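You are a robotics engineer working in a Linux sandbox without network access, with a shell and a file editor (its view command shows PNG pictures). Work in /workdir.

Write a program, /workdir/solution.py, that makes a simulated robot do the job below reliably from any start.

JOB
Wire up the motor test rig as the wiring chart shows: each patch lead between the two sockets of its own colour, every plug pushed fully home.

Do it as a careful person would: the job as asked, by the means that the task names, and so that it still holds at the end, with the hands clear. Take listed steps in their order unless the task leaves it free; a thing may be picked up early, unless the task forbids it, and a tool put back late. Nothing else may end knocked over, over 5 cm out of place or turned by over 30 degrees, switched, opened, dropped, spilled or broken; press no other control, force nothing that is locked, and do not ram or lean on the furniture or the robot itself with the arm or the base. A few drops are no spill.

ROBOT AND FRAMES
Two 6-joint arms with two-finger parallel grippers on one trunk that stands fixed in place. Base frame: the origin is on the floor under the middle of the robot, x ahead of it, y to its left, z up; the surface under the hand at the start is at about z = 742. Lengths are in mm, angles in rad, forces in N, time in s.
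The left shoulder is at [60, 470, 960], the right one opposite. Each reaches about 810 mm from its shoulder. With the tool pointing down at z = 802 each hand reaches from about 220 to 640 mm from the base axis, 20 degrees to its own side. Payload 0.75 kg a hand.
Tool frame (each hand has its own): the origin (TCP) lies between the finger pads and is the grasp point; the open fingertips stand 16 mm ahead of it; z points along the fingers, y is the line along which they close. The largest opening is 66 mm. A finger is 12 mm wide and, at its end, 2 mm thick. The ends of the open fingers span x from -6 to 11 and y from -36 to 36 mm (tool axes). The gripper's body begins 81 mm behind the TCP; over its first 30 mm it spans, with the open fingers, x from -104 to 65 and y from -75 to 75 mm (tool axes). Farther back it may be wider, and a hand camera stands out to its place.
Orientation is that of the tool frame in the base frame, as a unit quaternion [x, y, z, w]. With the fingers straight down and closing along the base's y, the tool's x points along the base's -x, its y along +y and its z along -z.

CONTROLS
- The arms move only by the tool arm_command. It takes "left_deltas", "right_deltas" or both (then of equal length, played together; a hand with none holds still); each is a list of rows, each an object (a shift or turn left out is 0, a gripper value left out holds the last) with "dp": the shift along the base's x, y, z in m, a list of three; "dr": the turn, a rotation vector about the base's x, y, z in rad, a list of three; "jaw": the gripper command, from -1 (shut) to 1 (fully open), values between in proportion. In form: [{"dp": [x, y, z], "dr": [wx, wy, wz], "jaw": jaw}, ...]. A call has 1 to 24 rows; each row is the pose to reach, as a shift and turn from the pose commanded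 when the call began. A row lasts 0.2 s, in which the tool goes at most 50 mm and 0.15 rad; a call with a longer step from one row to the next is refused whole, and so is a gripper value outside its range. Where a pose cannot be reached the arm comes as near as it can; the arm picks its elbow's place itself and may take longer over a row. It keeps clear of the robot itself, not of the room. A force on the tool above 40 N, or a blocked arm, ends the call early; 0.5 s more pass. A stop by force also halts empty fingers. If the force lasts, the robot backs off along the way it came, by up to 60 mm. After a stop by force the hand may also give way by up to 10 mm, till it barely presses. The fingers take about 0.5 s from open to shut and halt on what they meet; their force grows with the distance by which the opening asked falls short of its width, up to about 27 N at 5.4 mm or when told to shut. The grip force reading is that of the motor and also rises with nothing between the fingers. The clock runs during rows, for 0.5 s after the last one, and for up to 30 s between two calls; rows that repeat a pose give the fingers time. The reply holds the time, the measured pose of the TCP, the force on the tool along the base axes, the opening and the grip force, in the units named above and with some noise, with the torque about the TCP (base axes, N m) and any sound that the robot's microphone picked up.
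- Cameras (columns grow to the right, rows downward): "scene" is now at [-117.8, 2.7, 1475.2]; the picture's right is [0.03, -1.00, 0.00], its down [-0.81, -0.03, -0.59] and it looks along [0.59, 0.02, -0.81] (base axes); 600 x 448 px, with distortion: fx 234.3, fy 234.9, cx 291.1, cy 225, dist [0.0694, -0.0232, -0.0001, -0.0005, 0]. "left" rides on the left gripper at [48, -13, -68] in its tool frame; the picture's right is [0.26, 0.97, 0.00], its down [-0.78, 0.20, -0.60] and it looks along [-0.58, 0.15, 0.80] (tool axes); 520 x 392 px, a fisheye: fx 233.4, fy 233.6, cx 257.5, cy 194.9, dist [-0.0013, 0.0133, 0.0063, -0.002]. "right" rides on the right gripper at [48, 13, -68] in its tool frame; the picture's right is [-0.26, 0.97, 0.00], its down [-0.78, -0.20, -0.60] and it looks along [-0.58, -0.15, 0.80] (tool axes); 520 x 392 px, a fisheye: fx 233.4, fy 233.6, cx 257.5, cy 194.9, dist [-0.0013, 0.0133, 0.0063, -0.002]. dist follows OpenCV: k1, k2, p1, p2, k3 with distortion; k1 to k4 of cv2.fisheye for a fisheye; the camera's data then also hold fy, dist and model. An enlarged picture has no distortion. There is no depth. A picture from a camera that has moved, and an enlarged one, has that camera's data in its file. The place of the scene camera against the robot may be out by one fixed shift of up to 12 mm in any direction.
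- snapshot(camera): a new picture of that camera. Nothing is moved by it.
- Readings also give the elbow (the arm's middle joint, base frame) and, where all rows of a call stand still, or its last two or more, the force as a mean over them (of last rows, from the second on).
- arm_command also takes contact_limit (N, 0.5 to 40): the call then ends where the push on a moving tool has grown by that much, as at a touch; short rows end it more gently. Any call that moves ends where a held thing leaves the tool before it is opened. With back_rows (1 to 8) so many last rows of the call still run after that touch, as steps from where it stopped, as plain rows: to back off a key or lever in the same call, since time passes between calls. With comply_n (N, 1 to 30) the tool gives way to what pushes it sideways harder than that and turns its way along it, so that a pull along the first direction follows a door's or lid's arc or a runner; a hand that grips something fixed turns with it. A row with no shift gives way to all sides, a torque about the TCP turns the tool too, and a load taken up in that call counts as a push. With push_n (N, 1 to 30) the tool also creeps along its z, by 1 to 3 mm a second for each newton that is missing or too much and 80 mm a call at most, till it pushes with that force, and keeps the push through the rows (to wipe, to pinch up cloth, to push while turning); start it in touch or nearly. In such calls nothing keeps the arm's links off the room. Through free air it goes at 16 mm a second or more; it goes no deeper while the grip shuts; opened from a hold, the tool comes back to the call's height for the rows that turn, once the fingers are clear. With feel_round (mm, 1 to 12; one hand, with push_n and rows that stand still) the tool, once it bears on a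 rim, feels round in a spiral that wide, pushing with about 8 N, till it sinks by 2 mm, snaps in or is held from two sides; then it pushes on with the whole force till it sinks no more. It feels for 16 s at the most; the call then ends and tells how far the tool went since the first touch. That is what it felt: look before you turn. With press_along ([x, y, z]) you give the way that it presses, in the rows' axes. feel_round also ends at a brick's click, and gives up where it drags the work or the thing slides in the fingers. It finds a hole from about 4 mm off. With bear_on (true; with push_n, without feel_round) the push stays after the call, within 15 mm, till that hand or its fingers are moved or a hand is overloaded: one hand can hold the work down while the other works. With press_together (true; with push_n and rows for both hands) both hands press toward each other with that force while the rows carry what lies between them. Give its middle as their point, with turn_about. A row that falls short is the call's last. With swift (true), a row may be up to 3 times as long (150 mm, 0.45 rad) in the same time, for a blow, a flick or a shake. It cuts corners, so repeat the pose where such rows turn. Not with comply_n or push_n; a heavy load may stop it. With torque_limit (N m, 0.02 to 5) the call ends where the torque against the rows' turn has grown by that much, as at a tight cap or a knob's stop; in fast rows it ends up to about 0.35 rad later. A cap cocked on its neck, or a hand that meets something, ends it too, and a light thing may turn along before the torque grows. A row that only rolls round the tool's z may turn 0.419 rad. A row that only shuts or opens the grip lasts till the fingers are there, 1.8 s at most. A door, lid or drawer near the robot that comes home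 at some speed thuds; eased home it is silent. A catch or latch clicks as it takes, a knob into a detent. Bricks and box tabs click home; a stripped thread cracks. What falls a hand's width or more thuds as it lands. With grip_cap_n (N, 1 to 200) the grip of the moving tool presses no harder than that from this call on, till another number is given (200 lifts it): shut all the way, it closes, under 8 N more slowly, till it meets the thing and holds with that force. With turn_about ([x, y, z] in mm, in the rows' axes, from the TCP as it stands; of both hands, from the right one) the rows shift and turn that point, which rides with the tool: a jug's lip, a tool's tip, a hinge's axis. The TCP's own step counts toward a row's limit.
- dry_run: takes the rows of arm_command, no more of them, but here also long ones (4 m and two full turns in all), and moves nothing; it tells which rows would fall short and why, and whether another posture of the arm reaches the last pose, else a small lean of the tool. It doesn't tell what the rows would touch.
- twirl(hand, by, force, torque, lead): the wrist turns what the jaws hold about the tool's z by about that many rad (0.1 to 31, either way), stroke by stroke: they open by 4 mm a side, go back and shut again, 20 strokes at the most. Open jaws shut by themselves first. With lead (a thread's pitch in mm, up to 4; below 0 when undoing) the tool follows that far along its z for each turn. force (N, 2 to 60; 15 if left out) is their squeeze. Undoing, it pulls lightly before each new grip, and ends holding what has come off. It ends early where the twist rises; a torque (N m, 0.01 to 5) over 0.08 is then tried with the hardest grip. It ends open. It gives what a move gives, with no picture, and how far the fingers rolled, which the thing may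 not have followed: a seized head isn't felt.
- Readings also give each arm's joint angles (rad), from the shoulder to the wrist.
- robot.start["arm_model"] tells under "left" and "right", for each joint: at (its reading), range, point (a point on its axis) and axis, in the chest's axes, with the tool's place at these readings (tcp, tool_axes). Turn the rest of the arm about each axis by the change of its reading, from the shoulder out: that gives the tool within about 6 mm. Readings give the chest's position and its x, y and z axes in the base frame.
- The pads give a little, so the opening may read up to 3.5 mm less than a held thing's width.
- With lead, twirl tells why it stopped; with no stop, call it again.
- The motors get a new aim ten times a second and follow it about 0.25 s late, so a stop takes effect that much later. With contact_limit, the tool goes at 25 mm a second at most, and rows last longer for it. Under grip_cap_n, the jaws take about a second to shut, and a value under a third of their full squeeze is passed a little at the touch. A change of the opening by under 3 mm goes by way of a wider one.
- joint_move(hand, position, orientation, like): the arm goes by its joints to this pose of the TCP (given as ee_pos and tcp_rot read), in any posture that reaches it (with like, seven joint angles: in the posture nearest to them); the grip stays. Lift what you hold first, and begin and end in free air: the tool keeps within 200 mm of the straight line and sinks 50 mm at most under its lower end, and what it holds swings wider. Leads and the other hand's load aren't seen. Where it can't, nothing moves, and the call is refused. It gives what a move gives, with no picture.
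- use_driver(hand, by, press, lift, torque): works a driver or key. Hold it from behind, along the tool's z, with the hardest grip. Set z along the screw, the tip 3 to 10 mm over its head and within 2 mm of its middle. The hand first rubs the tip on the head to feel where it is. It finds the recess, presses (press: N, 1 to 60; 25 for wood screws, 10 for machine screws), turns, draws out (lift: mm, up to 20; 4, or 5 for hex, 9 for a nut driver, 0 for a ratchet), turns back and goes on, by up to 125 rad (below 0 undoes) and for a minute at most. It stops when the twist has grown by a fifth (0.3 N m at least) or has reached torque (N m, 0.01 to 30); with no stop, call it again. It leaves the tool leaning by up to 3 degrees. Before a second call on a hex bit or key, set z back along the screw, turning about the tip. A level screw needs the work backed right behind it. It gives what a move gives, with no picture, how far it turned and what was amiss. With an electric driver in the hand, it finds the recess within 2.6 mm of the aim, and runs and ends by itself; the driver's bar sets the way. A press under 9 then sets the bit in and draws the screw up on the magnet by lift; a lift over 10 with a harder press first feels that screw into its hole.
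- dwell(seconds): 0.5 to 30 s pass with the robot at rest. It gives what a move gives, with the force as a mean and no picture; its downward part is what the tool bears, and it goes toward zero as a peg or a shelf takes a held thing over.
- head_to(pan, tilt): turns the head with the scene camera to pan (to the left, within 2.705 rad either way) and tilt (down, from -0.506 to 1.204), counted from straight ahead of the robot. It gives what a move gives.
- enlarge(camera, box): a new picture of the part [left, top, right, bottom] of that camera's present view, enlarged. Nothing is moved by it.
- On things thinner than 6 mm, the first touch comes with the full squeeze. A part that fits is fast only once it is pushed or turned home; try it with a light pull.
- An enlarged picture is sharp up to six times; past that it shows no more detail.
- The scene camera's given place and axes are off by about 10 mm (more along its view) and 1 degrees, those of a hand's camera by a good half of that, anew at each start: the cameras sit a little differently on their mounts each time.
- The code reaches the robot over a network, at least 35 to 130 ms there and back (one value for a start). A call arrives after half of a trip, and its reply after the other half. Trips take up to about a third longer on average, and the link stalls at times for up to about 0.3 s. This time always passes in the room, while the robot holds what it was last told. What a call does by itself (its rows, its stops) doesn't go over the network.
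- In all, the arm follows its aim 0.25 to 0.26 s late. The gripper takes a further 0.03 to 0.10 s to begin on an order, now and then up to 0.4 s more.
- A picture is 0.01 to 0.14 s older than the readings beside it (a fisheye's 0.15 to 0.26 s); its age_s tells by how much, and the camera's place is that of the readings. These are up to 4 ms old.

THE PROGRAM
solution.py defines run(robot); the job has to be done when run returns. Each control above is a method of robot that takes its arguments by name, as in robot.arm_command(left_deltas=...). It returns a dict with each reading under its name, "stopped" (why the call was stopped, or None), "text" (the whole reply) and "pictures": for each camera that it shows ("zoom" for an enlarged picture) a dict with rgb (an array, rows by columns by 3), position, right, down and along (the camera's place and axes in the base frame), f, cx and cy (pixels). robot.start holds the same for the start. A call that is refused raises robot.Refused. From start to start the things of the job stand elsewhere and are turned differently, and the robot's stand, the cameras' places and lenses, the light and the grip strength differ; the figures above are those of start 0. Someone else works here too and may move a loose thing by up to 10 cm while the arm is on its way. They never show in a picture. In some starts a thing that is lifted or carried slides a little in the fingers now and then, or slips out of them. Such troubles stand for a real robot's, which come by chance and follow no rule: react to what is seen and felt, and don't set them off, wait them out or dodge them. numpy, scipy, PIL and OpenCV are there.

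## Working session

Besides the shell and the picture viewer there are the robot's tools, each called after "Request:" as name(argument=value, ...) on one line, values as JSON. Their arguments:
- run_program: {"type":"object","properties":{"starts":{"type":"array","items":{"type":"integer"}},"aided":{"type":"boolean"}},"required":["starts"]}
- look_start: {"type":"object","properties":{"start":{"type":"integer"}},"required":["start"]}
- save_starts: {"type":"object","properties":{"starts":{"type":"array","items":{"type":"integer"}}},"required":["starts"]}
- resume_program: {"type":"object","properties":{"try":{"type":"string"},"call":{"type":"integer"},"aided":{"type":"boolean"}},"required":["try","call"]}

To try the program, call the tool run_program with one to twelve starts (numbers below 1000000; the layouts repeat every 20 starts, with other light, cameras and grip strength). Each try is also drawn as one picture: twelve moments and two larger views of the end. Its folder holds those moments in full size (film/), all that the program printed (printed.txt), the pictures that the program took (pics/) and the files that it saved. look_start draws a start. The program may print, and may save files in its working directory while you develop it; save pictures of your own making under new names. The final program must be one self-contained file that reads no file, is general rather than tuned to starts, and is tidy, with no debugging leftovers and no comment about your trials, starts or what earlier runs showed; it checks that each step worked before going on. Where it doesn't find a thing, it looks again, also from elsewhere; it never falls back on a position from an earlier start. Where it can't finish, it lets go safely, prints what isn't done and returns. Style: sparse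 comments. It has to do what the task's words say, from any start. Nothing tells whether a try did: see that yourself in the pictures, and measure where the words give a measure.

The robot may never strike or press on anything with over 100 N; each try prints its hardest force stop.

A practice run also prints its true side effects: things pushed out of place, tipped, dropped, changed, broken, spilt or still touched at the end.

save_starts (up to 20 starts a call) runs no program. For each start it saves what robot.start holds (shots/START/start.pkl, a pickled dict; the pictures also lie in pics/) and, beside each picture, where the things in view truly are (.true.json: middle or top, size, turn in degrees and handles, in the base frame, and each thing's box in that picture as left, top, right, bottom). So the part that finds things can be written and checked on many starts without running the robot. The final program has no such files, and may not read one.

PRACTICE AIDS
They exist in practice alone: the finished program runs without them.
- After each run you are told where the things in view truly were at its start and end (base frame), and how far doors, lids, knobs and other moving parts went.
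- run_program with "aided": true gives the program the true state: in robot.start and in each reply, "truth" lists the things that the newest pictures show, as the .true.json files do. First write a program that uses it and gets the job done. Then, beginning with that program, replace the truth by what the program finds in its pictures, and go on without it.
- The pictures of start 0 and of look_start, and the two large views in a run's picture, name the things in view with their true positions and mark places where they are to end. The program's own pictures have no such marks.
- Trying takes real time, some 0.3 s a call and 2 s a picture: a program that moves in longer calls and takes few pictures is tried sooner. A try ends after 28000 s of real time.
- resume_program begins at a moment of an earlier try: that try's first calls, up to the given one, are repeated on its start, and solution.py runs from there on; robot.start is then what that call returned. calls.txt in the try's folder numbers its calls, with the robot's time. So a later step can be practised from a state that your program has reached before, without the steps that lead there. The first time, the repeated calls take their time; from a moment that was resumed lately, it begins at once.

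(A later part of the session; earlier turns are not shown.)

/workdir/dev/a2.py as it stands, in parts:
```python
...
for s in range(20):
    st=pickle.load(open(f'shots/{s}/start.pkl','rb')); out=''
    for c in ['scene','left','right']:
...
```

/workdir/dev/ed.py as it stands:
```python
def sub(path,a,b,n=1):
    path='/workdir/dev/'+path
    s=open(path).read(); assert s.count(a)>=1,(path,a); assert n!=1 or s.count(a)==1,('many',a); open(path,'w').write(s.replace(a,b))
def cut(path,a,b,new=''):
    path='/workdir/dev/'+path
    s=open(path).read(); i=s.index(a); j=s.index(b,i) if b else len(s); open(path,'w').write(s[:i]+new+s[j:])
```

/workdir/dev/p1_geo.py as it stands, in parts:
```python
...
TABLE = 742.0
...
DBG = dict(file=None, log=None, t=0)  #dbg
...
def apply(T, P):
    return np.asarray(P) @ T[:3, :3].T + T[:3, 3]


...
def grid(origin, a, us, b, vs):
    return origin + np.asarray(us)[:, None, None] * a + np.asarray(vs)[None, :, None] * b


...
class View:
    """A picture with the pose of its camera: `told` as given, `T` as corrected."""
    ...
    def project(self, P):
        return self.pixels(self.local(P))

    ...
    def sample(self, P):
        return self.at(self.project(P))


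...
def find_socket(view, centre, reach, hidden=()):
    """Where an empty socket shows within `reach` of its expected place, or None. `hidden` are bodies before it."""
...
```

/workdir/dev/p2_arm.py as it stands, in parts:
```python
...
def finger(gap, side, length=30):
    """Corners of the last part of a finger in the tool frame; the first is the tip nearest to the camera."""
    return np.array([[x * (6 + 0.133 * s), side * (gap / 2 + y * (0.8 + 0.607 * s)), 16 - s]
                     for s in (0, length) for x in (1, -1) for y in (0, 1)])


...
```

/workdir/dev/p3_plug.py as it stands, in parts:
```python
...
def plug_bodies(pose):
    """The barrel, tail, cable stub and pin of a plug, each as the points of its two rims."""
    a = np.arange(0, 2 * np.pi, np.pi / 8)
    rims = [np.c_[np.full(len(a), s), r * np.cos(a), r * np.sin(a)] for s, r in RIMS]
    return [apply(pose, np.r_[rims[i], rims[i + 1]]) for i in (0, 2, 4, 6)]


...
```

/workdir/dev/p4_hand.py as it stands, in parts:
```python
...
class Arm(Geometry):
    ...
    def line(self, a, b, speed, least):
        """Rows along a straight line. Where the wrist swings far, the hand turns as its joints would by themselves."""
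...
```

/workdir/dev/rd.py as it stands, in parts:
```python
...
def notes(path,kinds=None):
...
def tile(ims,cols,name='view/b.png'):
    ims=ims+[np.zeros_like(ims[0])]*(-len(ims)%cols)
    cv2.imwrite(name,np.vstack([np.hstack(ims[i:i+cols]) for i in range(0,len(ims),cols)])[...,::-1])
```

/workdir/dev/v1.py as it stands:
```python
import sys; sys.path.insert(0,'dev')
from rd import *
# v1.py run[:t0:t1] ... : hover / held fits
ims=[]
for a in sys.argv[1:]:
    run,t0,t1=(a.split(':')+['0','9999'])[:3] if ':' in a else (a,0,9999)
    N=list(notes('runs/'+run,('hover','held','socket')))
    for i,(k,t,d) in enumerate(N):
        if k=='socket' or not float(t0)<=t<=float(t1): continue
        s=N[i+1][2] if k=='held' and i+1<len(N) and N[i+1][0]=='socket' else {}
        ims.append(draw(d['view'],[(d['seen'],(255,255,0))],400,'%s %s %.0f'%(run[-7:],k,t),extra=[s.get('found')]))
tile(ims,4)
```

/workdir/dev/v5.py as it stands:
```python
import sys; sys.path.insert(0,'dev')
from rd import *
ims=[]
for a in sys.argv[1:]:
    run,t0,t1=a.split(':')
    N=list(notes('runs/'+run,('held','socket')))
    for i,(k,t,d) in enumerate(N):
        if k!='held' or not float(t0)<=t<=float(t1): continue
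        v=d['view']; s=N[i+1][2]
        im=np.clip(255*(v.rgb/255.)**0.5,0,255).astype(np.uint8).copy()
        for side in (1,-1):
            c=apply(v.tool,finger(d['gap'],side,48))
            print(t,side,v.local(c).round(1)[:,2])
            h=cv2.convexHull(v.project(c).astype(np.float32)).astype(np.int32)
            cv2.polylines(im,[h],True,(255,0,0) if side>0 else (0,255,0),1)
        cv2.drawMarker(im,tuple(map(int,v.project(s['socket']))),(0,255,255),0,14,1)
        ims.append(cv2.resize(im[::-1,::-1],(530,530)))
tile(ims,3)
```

```bash
cd /workdir && cat > dev/v7.py <<'E'
import sys; sys.path.insert(0,'dev')
from rd import *
D=[]
for run in ('014_start20','014_start21','014_start23','014_start25'):
    N=list(notes('runs/'+run,('hover','held')))
    for hand,side in (('left',-1),('right',1)):
        for kind in ('hover','held'):
            D+=[(d,side) for k,t,d in N if d['hand']==hand and k==kind][:5]
G=[]
for d,side in D:
    g=cv2.GaussianBlur(d['view'].rgb.astype(np.float32),(0,0),1.2)
    G.append(np.minimum(np.hypot(cv2.Sobel(g,-1,1,0),cv2.Sobel(g,-1,0,1)).sum(-1),150))
for lo,hi in((6,30),(30,46)):
  s=np.arange(lo,hi,1.)
  A=np.arange(-0.3,0.15,0.03); B=np.arange(-0.03,0.06,0.005); M=np.zeros((len(A),len(B)))
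  for (d,side),g in zip(D,G):
    v=d['view']
    P=np.stack(np.broadcast_arrays(6+A[:,None,None]*s,side*(d['gap']/2+B[None,:,None]*s),16-s),-1)
    uv=v.project(apply(v.tool,P)).astype(np.float32)
    M+=cv2.remap(g,uv.reshape(-1,len(s),2),None,cv2.INTER_LINEAR).reshape(P.shape[:3]).mean(-1)
  print(B.round(3)*100); 
  for a,m in zip(A,M/len(D)): print('%.2f'%a,m.round(0).astype(int))
E
python3 dev/v7.py
```

```text
[-3.  -2.5 -2.  -1.5 -1.  -0.5  0.   0.5  1.   1.5  2.   2.5  3.   3.5  4.   4.5  5.   5.5]
-0.30 [57 59 60 61 62 63 65 66 67 69 70 72 73 73 72 71 69 67]
-0.27 [57 59 61 63 64 65 67 68 70 71 72 74 74 74 73 71 69 67]
-0.24 [58 60 62 64 66 67 69 70 71 73 74 75 75 74 73 71 69 67]
-0.21 [59 61 63 65 67 68 70 71 73 74 75 75 75 74 72 70 68 67]
-0.18 [60 62 64 67 68 70 72 74 76 77 77 76 75 73 71 69 67 67]
-0.15 [60 62 65 68 70 72 74 76 77 78 78 77 75 73 71 69 67 67]
-0.12 [61 63 66 68 70 73 75 77 79 80 79 78 75 72 70 68 67 68]
-0.09 [61 63 66 69 71 73 76 78 79 80 79 78 75 72 69 67 67 69]
-0.06 [61 64 67 70 72 75 77 78 79 80 79 77 74 72 69 67 67 68]
-0.03 [61 64 67 70 73 76 78 79 79 79 78 77 75 71 68 67 66 66]
-0.00 [62 65 68 71 74 77 78 79 78 78 77 76 74 71 68 66 64 63]
0.03 [62 65 69 72 76 78 79 79 79 78 78 76 73 70 67 65 63 61]
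0.06 [62 65 69 73 77 79 79 79 78 78 78 77 73 69 66 64 62 60]
0.09 [62 66 70 74 77 79 79 79 79 79 79 77 73 69 66 64 61 59]
0.12 [62 66 70 74 77 79 78 78 79 80 79 76 73 69 67 64 61 59]
[-3.  -2.5 -2.  -1.5 -1.  -0.5  0.   0.5  1.   1.5  2.   2.5  3.   3.5  4.   4.5  5.   5.5]
-0.30 [19 17 16 16 16 16 15 14 14 13 12 11  9 10 12 15 16 14]
-0.27 [20 20 18 17 17 16 16 16 14 14 14 12 11 10 12 14 17 17]
-0.24 [21 21 20 19 18 17 17 17 16 15 14 14 12 11 11 13 17 18]
-0.21 [22 22 22 20 19 18 18 18 18 17 15 15 14 12 12 13 15 19]
-0.18 [23 22 23 23 21 20 19 19 19 18 17 17 16 14 14 13 15 18]
-0.15 [25 24 23 24 23 22 21 21 20 20 20 19 18 17 16 15 15 18]
-0.12 [27 26 25 25 25 24 22 22 22 23 22 21 20 18 16 17 16 20]
-0.09 [29 29 28 27 27 25 24 23 24 26 25 25 23 20 18 18 19 25]
-0.06 [29 30 30 29 28 28 26 25 26 29 28 27 25 23 21 20 25 32]
-0.03 [30 32 32 31 30 29 30 29 30 31 32 30 28 27 25 26 31 38]
-0.00 [31 32 33 33 32 32 32 34 34 34 34 33 32 32 32 35 37 42]
0.03 [31 32 33 34 35 35 37 38 38 37 34 34 36 37 41 41 42 49]
0.06 [33 33 34 35 36 38 41 43 41 38 35 36 42 48 45 42 50 55]
0.09 [34 33 34 35 36 39 44 46 44 39 38 41 49 49 44 48 56 59]
0.12 [35 35 35 38 40 43 47 46 43 41 43 51 53 45 47 54 58 54]
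```

```bash
cd /workdir && python3 - <<'E'
import sys; sys.path.insert(0,'dev')
from ed import *
sub('dev/p2_arm.py','''    return np.array([[x * (6 + 0.133 * s), side * (gap / 2 + y * (0.8 + 0.607 * s)), 16 - s]
                     for s in (0, length) for x in (1, -1) for y in (0, 1)])''','''    edges = (6, -0.09, 0, 0.015), (6, 0.133, 0.8, 0.607), (-6, -0.133, 0, 0.015), (-6, -0.133, 0.8, 0.607)
    return np.array([[x + dx * s, side * (gap / 2 + y + dy * s), 16 - s] for s in (0, length) for x, dx, y, dy in edges])''')
E
python3 dev/v5.py 014_start23:130:140 014_start23:355:395 014_start23:168:172 014_start20:250:295 014_start25:760:790 >/dev/null; python3 dev/f2.py runs/014_start20 runs/014_start21 runs/014_start25 | cut -c1-260
```

```text
runs/014_start20 32 steps, 15 clean
   88.8 green L8 t30 c2.1 (457 251 11) hv0.97 tz0.5 |0.98 d3(-1 -1) |0.93 STOP:blocked OK16 [search red 379.44465209255384 88.8]
   142.9 == tug red [347.41 85.85 747.6 ] [-49.75 120.1 -0. ] left tz1.5 [tug grip 0.8 tip z 2.4] [search red 366.9487580717756 85.22]
   168.6 == tug red [360.12 84.51 747.6 ] [-91.92 91.92 -0. ] left tz0.2 [tug grip 1.8 tip z 0.5] [tugged 1.8 [-91.76 90.69 5.06] [ 1]
   448.0 orange R12 t22 c5.5 (454 -152 15) hv0.67 tz-0.5 [no seat] [put down (array([ 365. , -101.27])]
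   539.3 white L4 t30 c3.6 (451 62 -1) hv0.72 h6 tz7.5 GAP1.3
   556.8 == tug red [347.44 123.18 747.6 ] [-49.75 120.1 -0. ] left tz-0.0 [tug grip 2.1 tip z 0.3] [tugged 1.9 [-49.07 119.06 5.9 ] [ ]
   609.9 red L5 t30 c3.2 (426 73 -15) hv0.59 h6 tz6.4 [no seat] [put down (array([365. , 178.73]), ] STOP:slip
   662.8 orange R12 t30 c3.4 (357 -83 19) hv0.97 tz-1.5 |1.00 OK15 [search orange 349.74043155343446 -]
   701.7 == tug orange [ 327.27 -196.6 747.6 ] [ 26.79 -64.67 -0. ] right tz-1.6 [tug grip 1.3 tip z -0.6] [tugged 1.3 [ 25.48 -64.06 3.79] [ ]
   723.2 orange R15 t15 c4.0 (397 -117 58) hv1.00 tz0.2 |0.80 x-1 z-0 p+5 [no seat] [put down (array([ 330. , -321.27])]
   750.1 == tug orange [ 292.47 -278.87 747.6 ] [ 0. 130. -0.] right tz-1.1 [tug grip 1.8 tip z -0.4] [tugged 1.6 [ 1.25 129.93 4.14] [-2]
   805.2 white L4 t30 c2.1 (447 35 -14) hv0.84 tz0.2 |0.83 OK16 [search white 387.6825980474153 48.]
   847.1 == tug white [359.86 71.29 747.6 ] [-91.92 91.92 -0. ] left tz-1.2 [tug grip 2.1 tip z -1.2] STOP:force [tugged 1.9 [-26.55 56.77 46.74] [ ]
   901.1 == again 3 3.1949447237682875 0.0 left tz37.0 d16(-0 1)
   926.8 == again 1 0.26177244665711896 0.2050195783824557 left tz37.9 d19(-0 2)
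   951.0 == again 7 2.0815206586082127 0.7265935340791354 left tz37.0 STOP:blocked STOP:blocked d16(-0 1)
   977.5 == again 8 2.9768516306397714 0.617391215632612 right tz37.2 GAP10.6 STOP:blocked STOP:blocked d16(-0 2)
runs/014_start21 29 steps, 13 clean
   58.3 white R9 t30 c0.5 (436 -82 3) hv0.88 tz0.4 |0.40 d-0(2 -0) |0.57 NOSOCK d-2(-2 0) |0.53 OK14
   187.5 black L6 t30 c3.2 (454 272 34) hv0.73 tz0.5 |0.86 STOP:blocked STOP:blocked d16(-1 2) STOP:force STOP:force STOP:force [lost 10.0] [put down (array([400. , -68.35]), ]
   272.1 blue R10 t38 c1.1 (420 -286 -2) hv0.95 tz1.0 |1.00 d-1(1 -2) |1.00 OK14
   351.8 purple R13 t38 c2.3 (402 -365 -9) hv0.89 tz0.6 |0.93 d-0(0 0) |0.93 OK16
   529.0 red L5 t30 c6.7 (449 0 -31) hv0.97 tz1.5 |0.74 x+3 z-1 p+4 NOSOCK d-2(1 -5) |0.76 d-4(-3 -3) |0.69 NOSOCK d-1(-1 -2) |0.85 x-2 z-1 p+6 NOSOCK [no seat] [put down (array([330. , -8.35]), n]
   636.4 orange R12 t22 c3.4 (418 -208 -3) hv0.97 tz-0.1 [no seat] [put down (array([ 400. , -288.35])]
   691.3 orange R12 t15 c7.2 (408 -245 60) hv0.97 tz-1.0 |0.88 d1(0 -1) |0.92 OK16
   771.6 yellow L3 t38 c3.0 (462 -112 -30) hv0.86 tz4.7 |0.93 x-2 z-4 p+15 |0.88 NOSOCK d-3(1 -1) |0.79 x+0 z+1 p-4 NOSOCK d-2(-2 -1) |0.87 x-1 z-1 p+4 OK16 [search green 231.06061226486068 18]
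   843.6 == tug green [231.06 183.08 747.6 ] [120.1 -49.75 -0. ] left tz-2.1 [tug grip 1.9 tip z -2.2] [tugged 1.9 [119.51 -47.09 1.82] [-]
   874.9 green L2 t45 c1.9 (491 104 3) hv0.96
   887.2 == tug green [433.64 77.29 747.6 ] [-91.92 91.92 -0. ] left tz-0.3 [tug grip 2.2 tip z -0.4] [tugged 1.9 [-90.06 87.61 7.43] [ 2] [CAME OUT 0 0] [CAME OUT 1 0]
   947.0 black L1 t30 c0.7 (322 194 68) hv0.70 tz-1.2 |0.59 x+7 z+1 p-1 d2(-0 -1) |0.77 x-1 z-1 p+4 OK17
   997.1 green L2 t30 c0.9 (382 153 9) hv0.95 tz-0.9 |0.93 NOSOCK d1(-3 0) |0.98 OK16
   1042.5 green L8 t30 c10.9 (393 186 60) hv0.97 tz-0.6 [no seat] [put down (array([330. , -8.35]), n]
   1104.2 == again 4 0.6583802992064989 0.44296877091233 left tz37.4 STOP:blocked d20(-1 4)
   1132.3 == again 6 0.8276017749784614 0.0 right tz37.7 STOP:blocked d19(1 3)
runs/014_start25 34 steps, 15 clean
   88.7 white L9 t22 c2.0 (391 124 -41) hv0.72 h6 tz4.1 [no seat] [put down (array([330. , 141.5]), n]
   113.0 white L9 t15 c2.4 (332 135 -54) hv0.67 h7 tz3.8 GAP10.6 [no seat] [put down (array([365. , 141.5]), n]
   137.3 == tug white [326.9 174.92 747.6 ] [-64.67 26.79 -0. ] left tz-2.3 [tug grip 2.2 tip z -2.3] [tugged 2.2 [-64.52 25.46 3.94] [ 2]
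   157.4 white L9 t15 c2.7 (305 138 -59) hv0.72 h7 tz3.9 [no seat] [put down (array([365. , 141.5]), n] STOP:slip
   176.6 green L2 t8 c2.3 (374 350 -8) hv0.97 h6 tz3.8 |0.90 x+3 z-2 p-8 d-1(1 -2) |0.84 OK17
   219.6 green L8 t38 c2.0 (398 285 4) hv0.84 tz9.7 GAP0.0 [search red 371.6614395235764 255.6]
   244.0 red L5 t22 c1.6 (435 222 -8) hv0.92 tz2.0 [no seat] [put down (array([365. , 161.5]), n]
   266.7 green L8 t22 c6.1 (431 251 -15) hv0.89 tz7.6 GAP0.0
   283.2 red L5 t30 c2.2 (362 159 -13) hv0.97 tz-1.3 |0.95 OK16 [search red 384.3462380994439 226.6]
   322.4 red L0 t15 c6.9 (452 233 2) hv0.60 h5 tz3.8 |0.73 x+5 z-2 p-5 d23(-1 3) |0.69 x-10 z-0 p+3 d18(0 2) |0.71 x-4 z-2 p+1 NOSOCK [no seat] [put down (array([400. , 381.5]), n]
   419.1 == tug green [389.65 261.71 747.6 ] [-120.1 -49.75 -0. ] left tz-0.6 [tug grip 2.4 tip z -0.6] STOP:blocked [tugged 2.4 [-53.62 -26.14 27.14] []
   438.2 green L8 t15 c4.2 (399 200 -35) hv0.65 tz-1.3 |0.78 NOSOCK STOP:blocked STOP:force STOP:force STOP:force STOP:force STOP:force STOP:force STOP:force d17(37 -13) |0.29 NOSOCK STOP:blocked STOP:force STOP:force STOP:force STOP:force STOP:force d18(34 -8
   635.4 red L0 t15 c4.7 (415 305 -7) hv0.87 tz-1.6 GAP10.6 [no seat] [put down (array([365. , 361.5]), n]
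   656.8 red L0 t8 c3.0 (361 364 7) hv0.85 tz-1.1 GAP10.6 |0.80 STOP:force d15(-0 -0) STOP:slip [lost 0.0] [FOUND IN 0 0.9761904761904762]
   793.9 blue R10 t22 c2.3 (381 -55 52) hv1.00 tz1.1 |0.94 STOP:blocked OK15
   998.9 == tug orange [401.7 -57.42 747.6 ] [-92.39 -38.27 -0. ] right tz0.7 [tug grip 1.9 tip z 0.7] [tugged 1.9 [-71.84 -41.24 13.26] []
   1206.9 == again 0 3 0.6 left tz37.0 OK17
   1228.3 == again 5 1.6878781903891422 0.0 left tz36.0 GAP10.6 d18(-0 1)
   1256.7 == again 10 1.294506892942536 0.8331678568577103 right tz38.4 STOP:blocked STOP:blocked d23(-0 7)Traceback (most recent call last):
  File "<stdin>", line 3, in <module>
  File "/workdir/dev/ed.py", line 3, in sub
    s=open(path).read(); assert s.count(a)>=1,(path,a); assert n!=1 or s.count(a)==1,('many',a); open(path,'w').write(s.replace(a,b))
      ~~~~^^^^^^
FileNotFoundError: [Errno 2] No such file or directory: '/workdir/dev/dev/p2_arm.py'
```

```bash
cd /workdir && cat dev/ed.py; python3 - <<'E'
import sys; sys.path.insert(0,'dev')
from ed import *
sub('p2_arm.py','''    return np.array([[x * (6 + 0.133 * s), side * (gap / 2 + y * (0.8 + 0.607 * s)), 16 - s]
                     for s in (0, length) for x in (1, -1) for y in (0, 1)])''','''    edges = (6, -0.09, 0, 0.015), (6, 0.133, 0.8, 0.607), (-6, -0.133, 0, 0.015), (-6, -0.133, 0.8, 0.607)
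    return np.array([[x + dx * s, side * (gap / 2 + y + dy * s), 16 - s] for s in (0, length) for x, dx, y, dy in edges])''')
E
python3 dev/v5.py 014_start23:130:140 014_start23:355:395 014_start23:168:172 014_start20:250:295 014_start25:760:790 >/dev/null && echo ok
```

```text
def sub(path,a,b,n=1):
    path='/workdir/dev/'+path
    s=open(path).read(); assert s.count(a)>=1,(path,a); assert n!=1 or s.count(a)==1,('many',a); open(path,'w').write(s.replace(a,b))
def cut(path,a,b,new=''):
    path='/workdir/dev/'+path
    s=open(path).read(); i=s.index(a); j=s.index(b,i) if b else len(s); open(path,'w').write(s[:i]+new+s[j:])
ok
```

View /workdir/view/b.png

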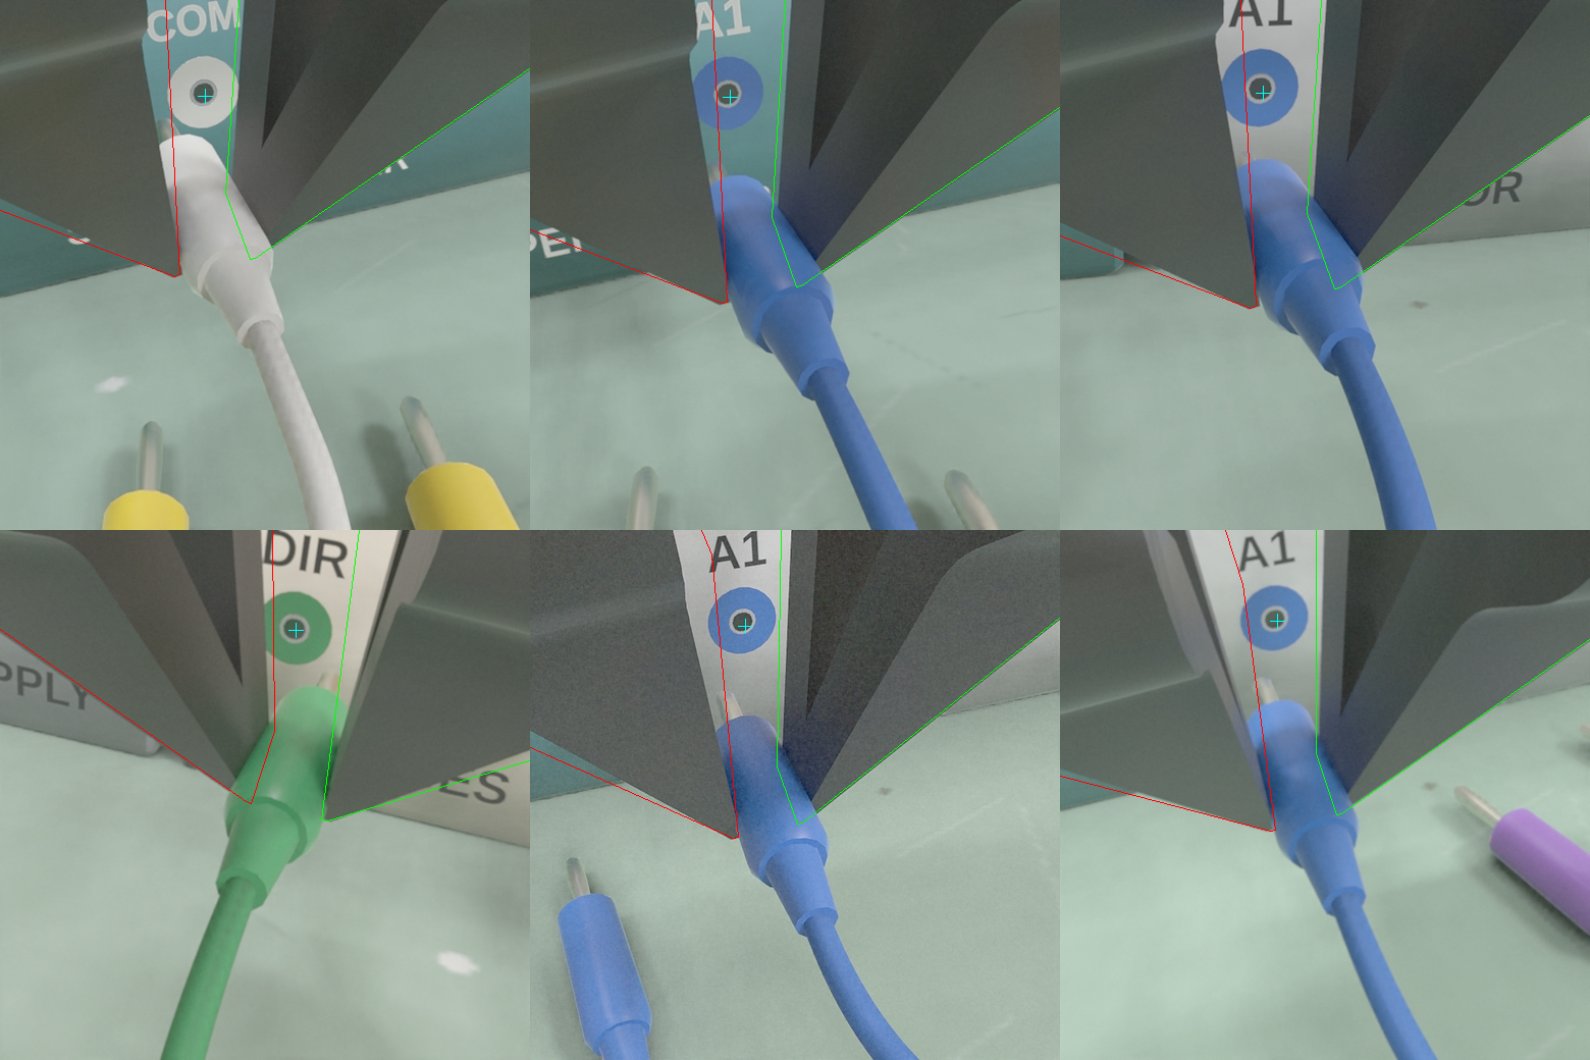

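```bash
cd /workdir && python3 - <<'E'
import sys; sys.path.insert(0,'dev')
from ed import *
sub('p2_arm.py','(6, -0.09, 0, 0.015), (6, 0.133, 0.8, 0.607), (-6, -0.133, 0, 0.015)','(6, -0.2, 0, 0.03), (6, 0.133, 0.8, 0.607), (-6, -0.133, 0, 0.03)')
E
python3 dev/v5.py 014_start23:130:140 014_start23:355:395 014_start23:168:172 014_start20:250:295 014_start25:760:790 >/dev/null && echo ok
```

```text
ok
```

View /workdir/view/b.png

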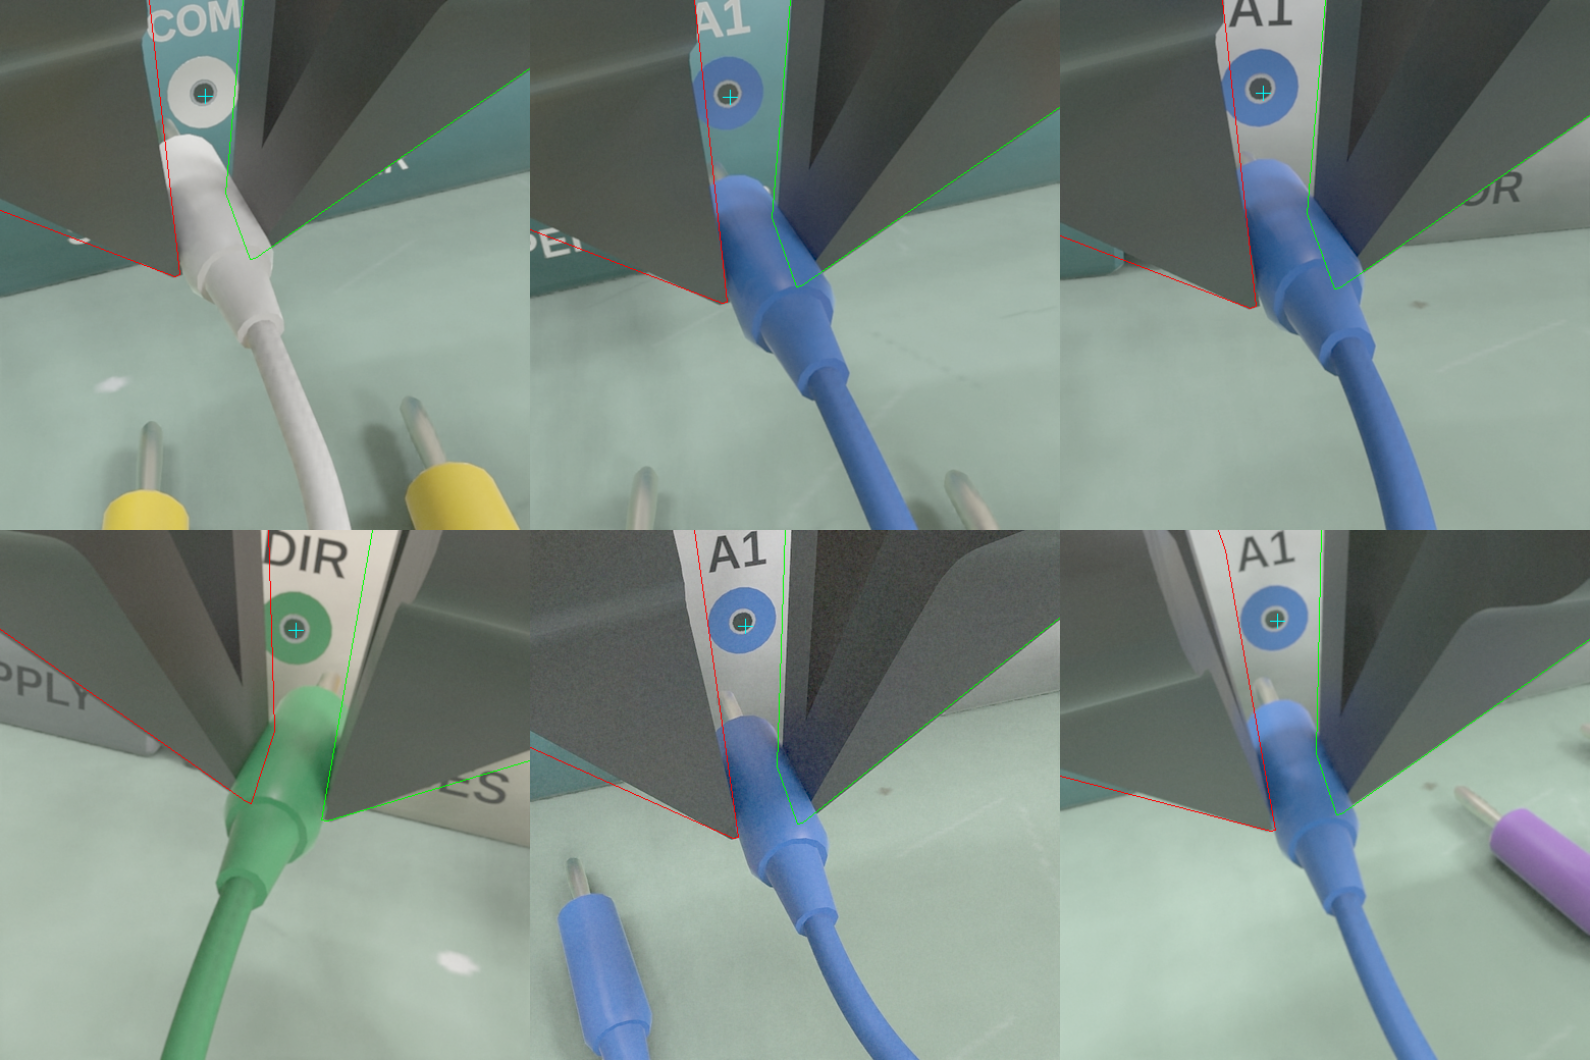

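```bash
cd /workdir && cat > dev/s4.py <<'E'
import sys; sys.path.insert(0,'dev')
from rd import *
for run in sys.argv[1:]:
    N=list(notes('runs/'+run,('held','socket','tips')))
    out=[]; 
    for i,(k,t,d) in enumerate(N):
        if k=='tips':
            pass
        if k!='held': continue
        if 1000<t<3300 and '23' in run: continue
        v=d['view']; s=N[i+1][2]
        f=find_socket(v,s['socket'],6,[apply(v.tool,finger(d['gap'],side,48)) for side in (1,-1)]+plug_bodies(d['seen']))
        o=s['found']
        ch=(f is None)!=(o is None) or (f is not None and np.linalg.norm(f-o)>0.4)
        if ch or f is None: out.append('%.0f%s:%s(%.2f %.2f)'%(t,d['hand'][0],'None' if f is None else (f-s['socket'])[1:].round(1),*DBG['sock']))
    print(run,sum(k=='held' for k,t,d in N),' '.join(out))
E
python3 dev/s4.py 014_start20 014_start21 014_start23 014_start25
```

```text
014_start20 20 266r:[0.7 1. ](0.77 0.48) 789r:[0.2 0.3](0.83 0.64)
014_start21 35 74r:[-0.7  1.1](0.89 0.80) 87r:[-0.4  1.1](0.88 0.79) 99r:[-0.7  1.2](0.88 0.78) 254r:[0.5 0.5](0.77 0.56) 287r:[0.2 1.1](0.78 0.73) 366r:[0.8 1.1](0.79 0.67) 546l:None(0.56 0.55) 558l:[ 0.3 -0.1](0.83 0.53) 572l:None(0.10 0.00) 585l:None(0.70 0.69) 616r:[0.8 0.5](0.83 0.57) 754r:[0.2 1. ](0.85 0.62) 792l:None(0.00 0.00) 804l:None(0.35 0.23) 1012l:[-0.5 -0. ](0.82 0.27) 1024l:[ 0.4 -0.2](0.84 0.26)
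014_start23 211 138r:[0.2 0.8](0.87 0.81) 287l:None(0.00 0.00) 359r:[0.5 0.7](0.81 0.75) 392r:[0.9 0.8](0.84 0.51) 404r:[0.6 1.1](0.82 0.57) 415r:[0.8 0.8](0.82 0.54) 427r:[1.  0.8](0.82 0.49) 439r:[0.5 0.6](0.83 0.57) 450r:[0.9 1.1](0.82 0.51) 462r:[0.8 1. ](0.82 0.53) 474r:[1. 1.](0.81 0.50) 485r:[0.8 0.8](0.82 0.51) 523r:[3.4 3.9](0.82 0.46) 534r:[3.2 3.8](0.80 0.42) 546r:[3.2 3.7](0.80 0.44) 558r:[2.9 3.6](0.79 0.43) 569r:[2.7 3.7](0.76 0.44) 581r:[2.7 4. ](0.76 0.45) 592r:[3.  3.5](0.77 0.41) 604r:[3.1 3.8](0.79 0.41) 615r:[3.2 3.8](0.80 0.44) 676r:[4.3 5.3](0.81 0.42) 687r:[4.3 5.3](0.81 0.42) 699r:[4.1 5.1](0.80 0.41) 710r:[4.2 5.4](0.81 0.41) 722r:[3.9 4.5](0.81 0.42) 733r:[4.4 5.5](0.81 0.41) 745r:[4.1 5.2](0.80 0.40) 757r:[4.3 5.4](0.78 0.40) 768r:[4.2 5.3](0.79 0.41) 803r:[3.5 3.6](0.81 0.69) 814r:[2.8 3.3](0.78 0.65) 826r:[3.1 3.6](0.80 0.66) 838r:[2.9 3.1](0.79 0.68) 849r:[2.4 3.2](0.79 0.68) 860r:[2.9 3.2](0.79 0.68) 896r:[2.5 2.9](0.82 0.49) 908r:[2.4 3.2](0.80 0.49) 919r:[2.1 2.3](0.81 0.50) 931r:[2.4 2.9](0.81 0.47) 942r:[2.2 2.5](0.80 0.48) 954r:[2.4 2.6](0.81 0.48) 966r:[2.4 2.9](0.80 0.47) 977r:[2.3 2.9](0.80 0.49) 989r:[2.5 2.7](0.82 0.47) 3309r:None(0.00 0.00) 3320r:[4.8 0.7](0.87 0.68) 3332r:[4.6 0.3](0.87 0.69) 3366r:None(0.00 0.00) 3377r:[5.3 3.2](0.79 0.36) 3389r:[5.5 3.2](0.80 0.38) 3400r:[5.6 3.4](0.78 0.38) 3412r:[5.7 3.2](0.77 0.36) 3424r:[6.9 3. ](0.82 0.41) 3436r:[6.  3.6](0.81 0.39) 3447r:[6.1 3.6](0.79 0.36) 3459r:[5.5 3.8](0.77 0.34) 3496r:[6.4 4.7](0.82 0.57) 3508r:[5.6 2. ](0.85 0.66) 3520r:[5.3 1.5](0.85 0.66) 3532r:[5.  1.3](0.88 0.71) 3543r:[5.2 1.2](0.87 0.70) 3555r:[5.  1.5](0.85 0.67) 3566r:[4.9 1. ](0.86 0.68) 3578r:[5.1 1. ](0.85 0.66) 3610r:[ 5.4 -0.7](0.86 0.53) 3621r:[ 4.8 -0.3](0.84 0.52) 3633r:[ 5.1 -0.6](0.83 0.52) 3644r:[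 5.  -0.4](0.83 0.51)
014_start25 32 378l:[0.1 0.4](0.81 0.62) 453l:None(0.00 0.00) 472l:None(0.00 0.00) 492l:None(0.00 0.00) 511l:None(0.00 0.00) 530l:None(0.00 0.00) 548l:None(0.00 0.00) 568l:None(0.00 0.00) 588l:None(0.00 0.00) 606l:None(0.17 0.13) 946r:[0.7 0.5](0.83 0.50)
```

```bash
cd /workdir && python3 dev/v1.py 014_start21:529:590 014_start21:771:820 014_start23:280:290 014_start25:322:380 && echo ok
```

```text
ok
```

View /workdir/view/b.png

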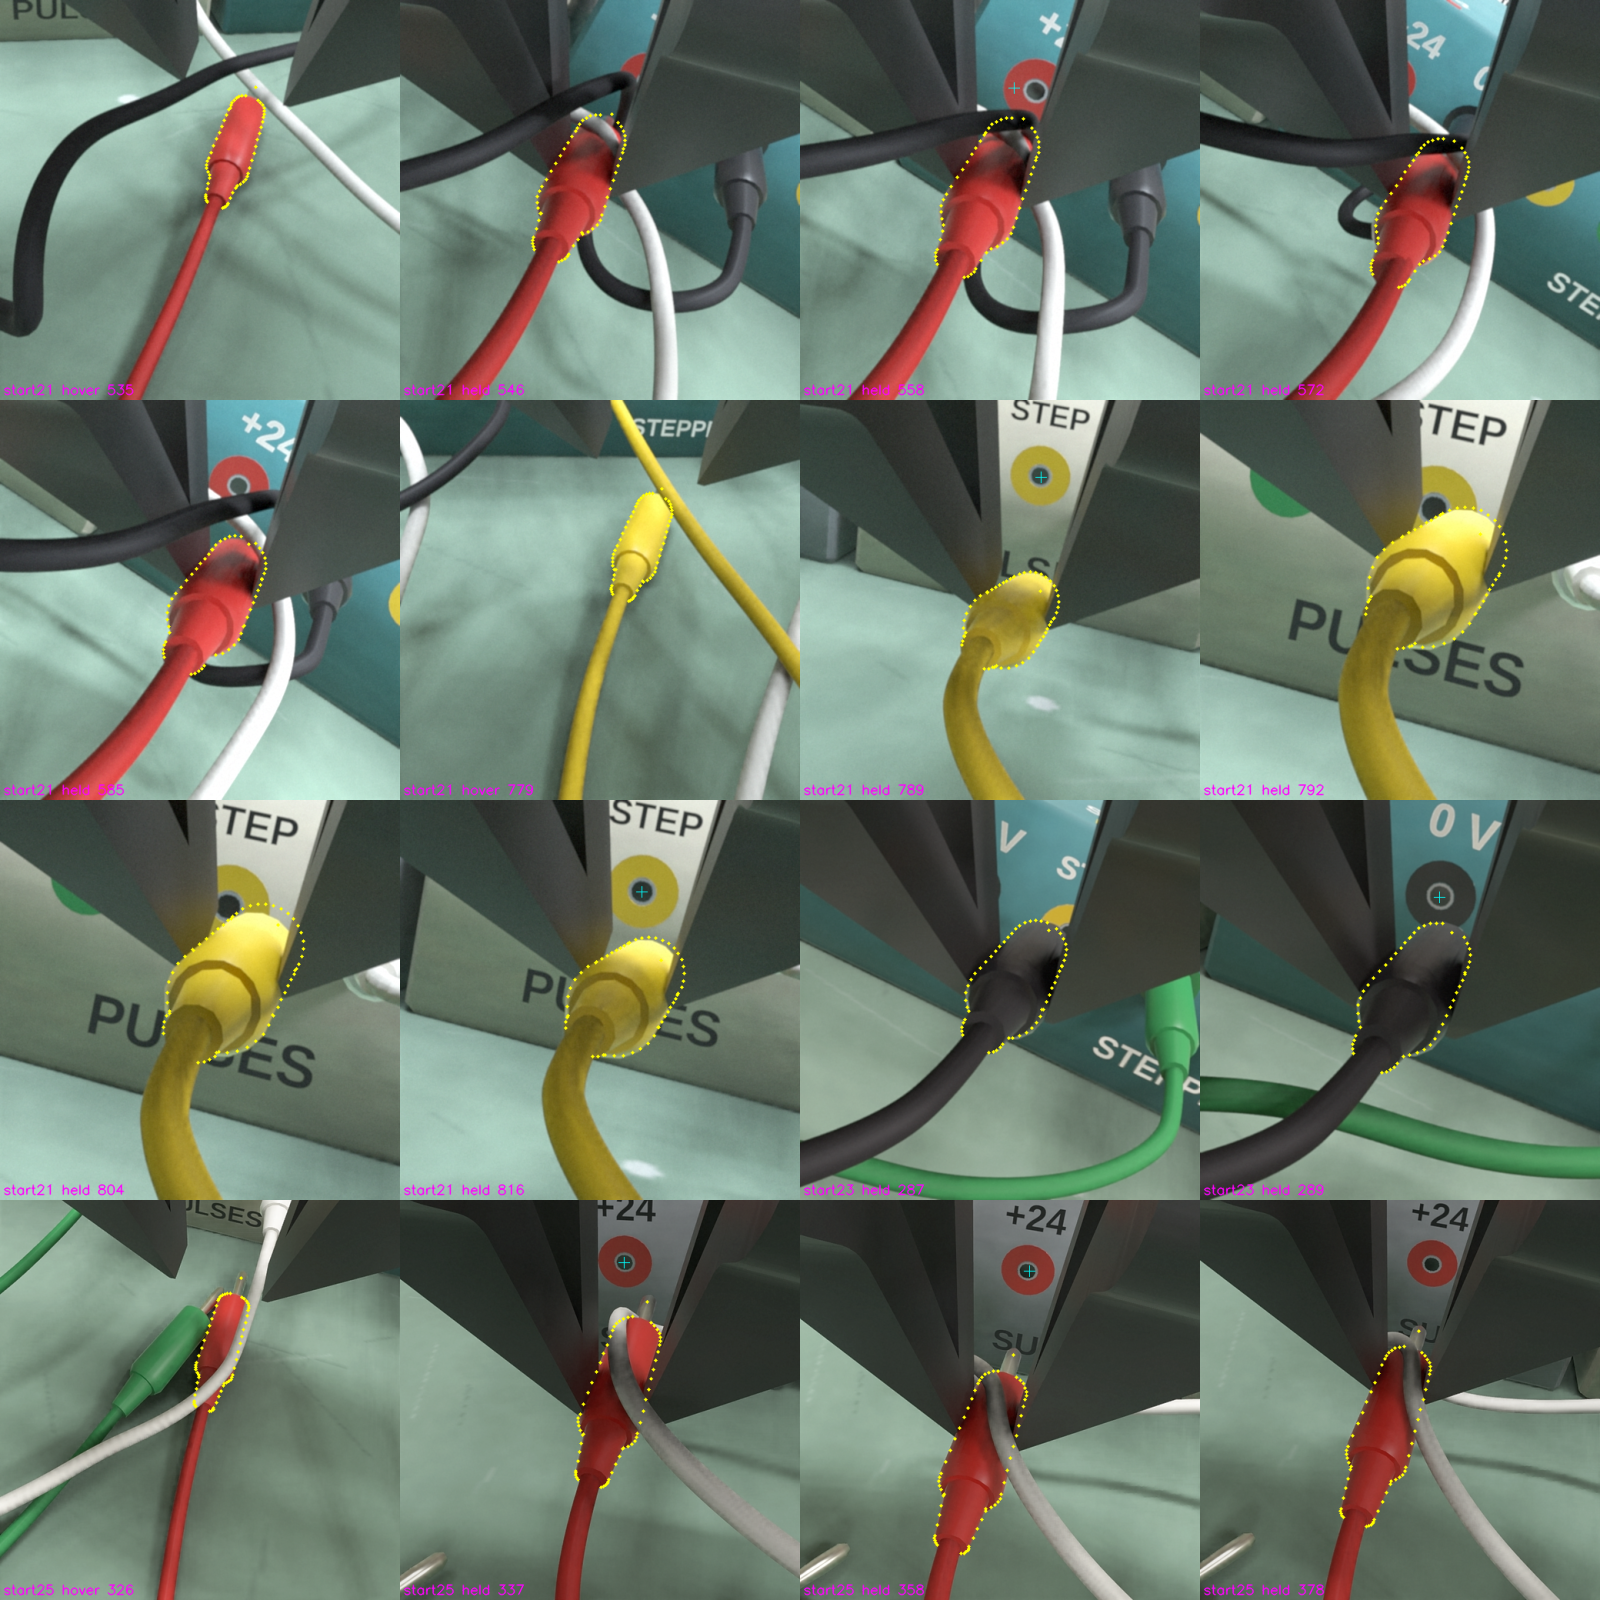

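```bash
cd /workdir && cat dev/v2.py; cat > dev/v8.py <<'E'
import sys; sys.path.insert(0,'dev')
from rd import *
ims=[]
for s in (0,1,2,3,5,6):
    st=pickle.load(open(f'shots/{s}/start.pkl','rb')); v=View(st['pictures']['scene'])
    P=grid(np.array([700,700,TABLE]),-X,np.arange(0,650,1.75),-Y,np.arange(0,1400,1.75))
    im=v.sample(P)[0].astype(np.uint8).copy()
    for x in (200,300,400,500): cv2.line(im,(0,int((700-x)/1.75)),(20,int((700-x)/1.75)),(255,0,255),1); cv2.putText(im,str(x),(22,int((700-x)/1.75)+4),0,0.4,(255,0,255))
    ims.append(im)
tile(ims,2)
E
python3 dev/v8.py
```

```text
import sys; sys.path.insert(0,'dev')
from rd import *
# top views of looks: v2.py run idx...
L=list(notes(sys.argv[1],('look',)))
ims=[]
for i in map(int,sys.argv[2:]):
    k,t,d=L[i]
    mid=d['S'][:,1].mean()
    P=grid(np.array([560,mid+450,LYING_Z+10]),-X,np.arange(0,330,0.75),-Y,np.arange(0,900,0.75))
    im,_=mosaic(d['views'],P)
    im=np.clip(255*(im/255)**0.8,0,255).astype(np.uint8).copy()
    cv2.putText(im,'%d t=%.0f home %d'%(i,t,len(d['home'])),(5,430),0,0.6,(255,0,255),1,cv2.LINE_AA)
    ims.append(im)
print(len(L))
tile(ims,1)
```

View /workdir/view/b.png

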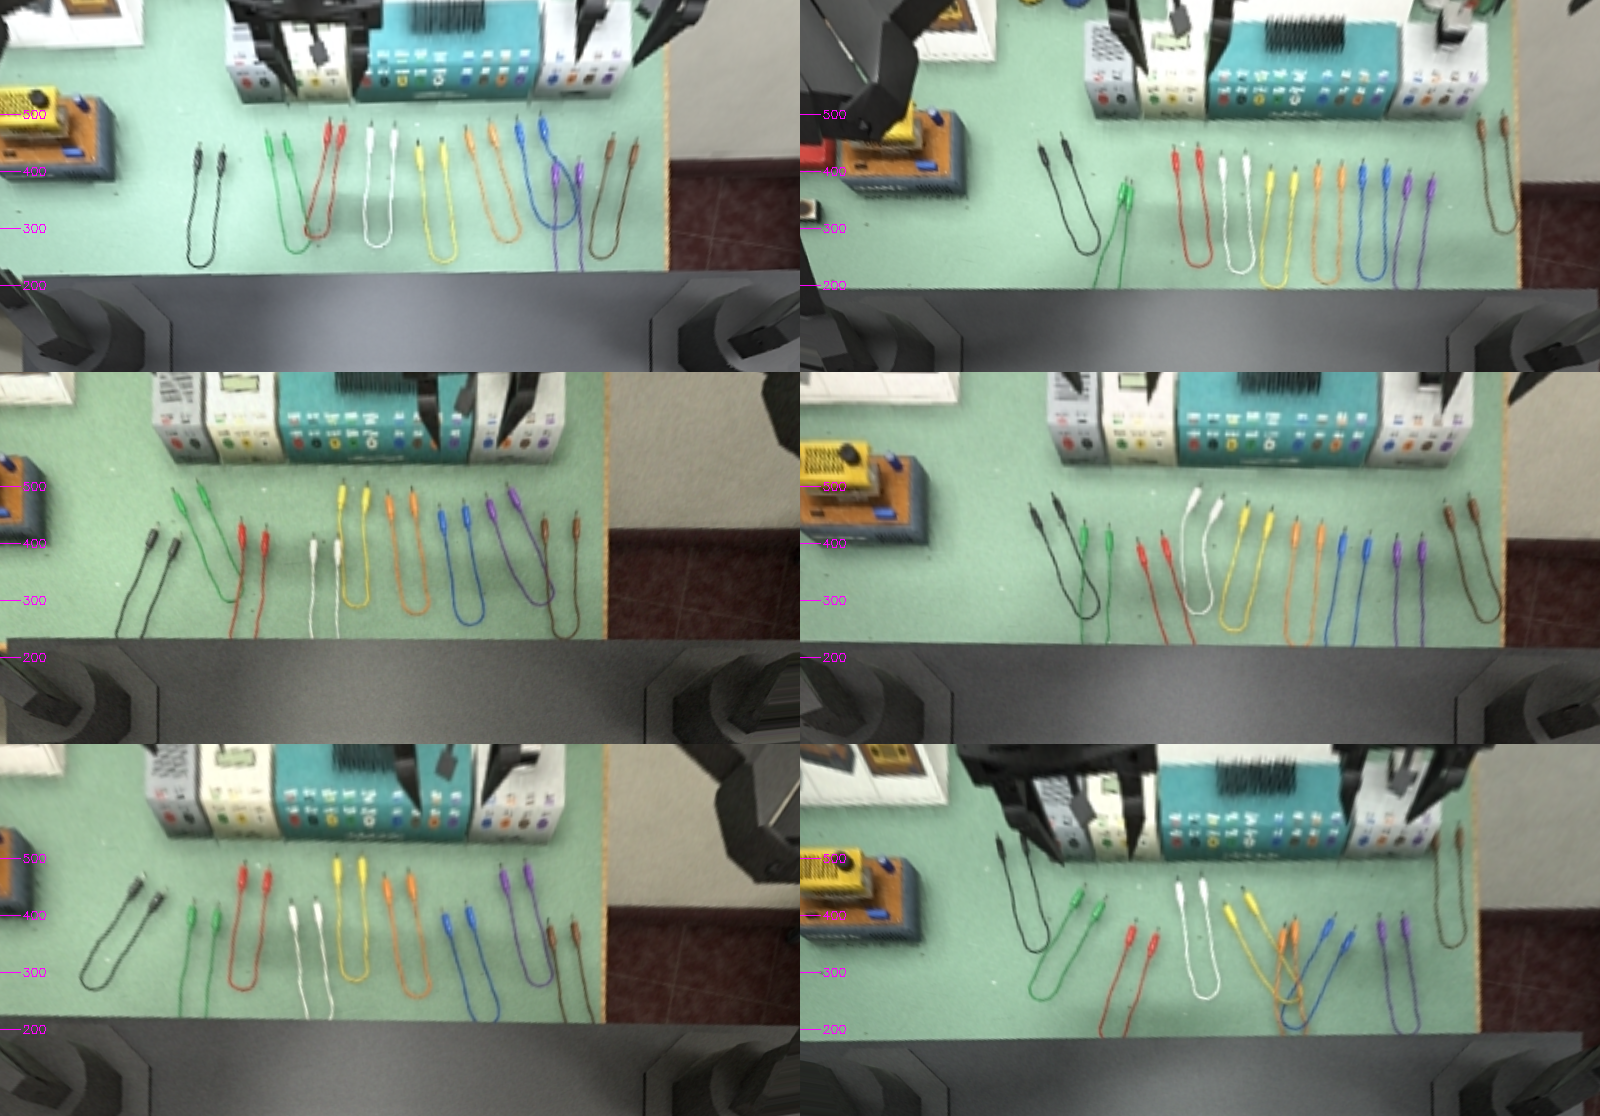

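```bash
cd /workdir && python3 - <<'E'
import sys; sys.path.insert(0,'dev')
from rd import *
for i,(k,t,d) in enumerate(notes('runs/014_start25',('look',))): print(i,round(t),end='; ')
E
sed -i 's/np.arange(0,330,0.75),-Y,np.arange(0,900,0.75))/np.arange(0,330,1.0),-Y,np.arange(0,800,1.0))/; s/mid+450/mid+420/; s/(5,430)/(5,322)/; s/tile(ims,1)/tile(ims,2)/' dev/v2.py; python3 dev/v2.py runs/014_start25 1 5 6 7 10 11 12 13 14 15; python3 dev/f2.py -a runs/014_start25 | cut -c1-120 | head -18
```

```text
0 57; 1 89; 2 113; 3 137; 4 157; 5 177; 6 220; 7 237; 8 267; 9 283; 10 315; 11 388; 12 419; 13 438; 14 635; 15 657; 16 693; 17 726; 18 760; 19 794; 20 830; 21 862; 22 895; 23 929; 24 964; 25 999; 26 1027; 27 1061; 28 1098; 29 1132; 30 1164; 31 1207; 32 1228; 33 1257; 34 1287; 35
runs/014_start25 34 steps, 15 clean
   56.7 white L4 t30 c0.5 (376 178 8) hv0.90 tz0.0 |0.56 OK14
   88.7 white L9 t22 c2.0 (391 124 -41) hv0.72 h6 tz4.1 [no seat] [put down (array([330. , 141.5]), n]
   113.0 white L9 t15 c2.4 (332 135 -54) hv0.67 h7 tz3.8 GAP10.6 [no seat] [put down (array([365. , 141.5]), n]
   137.3 == tug white [326.9 174.92 747.6 ] [-64.67 26.79 -0. ] left tz-2.3 [tug grip 2.2 tip z -2.3] [tugged 2.2 [-64.5
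   157.4 white L9 t15 c2.7 (305 138 -59) hv0.72 h7 tz3.9 [no seat] [put down (array([365. , 141.5]), n] STOP:slip
   176.6 green L2 t8 c2.3 (374 350 -8) hv0.97 h6 tz3.8 |0.90 x+3 z-2 p-8 d-1(1 -2) |0.84 OK17
   219.6 green L8 t38 c2.0 (398 285 4) hv0.84 tz9.7 GAP0.0 [search red 371.6614395235764 255.6]
   244.0 red L5 t22 c1.6 (435 222 -8) hv0.92 tz2.0 [no seat] [put down (array([365. , 161.5]), n]
   266.7 green L8 t22 c6.1 (431 251 -15) hv0.89 tz7.6 GAP0.0
   283.2 red L5 t30 c2.2 (362 159 -13) hv0.97 tz-1.3 |0.95 OK16 [search red 384.3462380994439 226.6]
   322.4 red L0 t15 c6.9 (452 233 2) hv0.60 h5 tz3.8 |0.73 x+5 z-2 p-5 d23(-1 3) |0.69 x-10 z-0 p+3 d18(0 2) |0.71 x-4 z
   388.1 red L0 t15 c2.7 (398 391 33) hv0.93 tz-1.5 |0.86 x-2 z+4 p-1 OK17
   419.1 == tug green [389.65 261.71 747.6 ] [-120.1 -49.75 -0. ] left tz-0.6 [tug grip 2.4 tip z -0.6] STOP:blocked [tu
   438.2 green L8 t15 c4.2 (399 200 -35) hv0.65 tz-1.3 |0.78 NOSOCK STOP:blocked STOP:force STOP:force STOP:force STOP:f
   635.4 red L0 t15 c4.7 (415 305 -7) hv0.87 tz-1.6 GAP10.6 [no seat] [put down (array([365. , 361.5]), n]
   656.8 red L0 t8 c3.0 (361 364 7) hv0.85 tz-1.1 GAP10.6 |0.80 STOP:force d15(-0 -0) STOP:slip [lost 0.0] [FOUND IN 0 0
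   693.1 black L1 t15 c2.5 (420 445 -32) hv0.85 tz-1.6 |0.63 OK17
```

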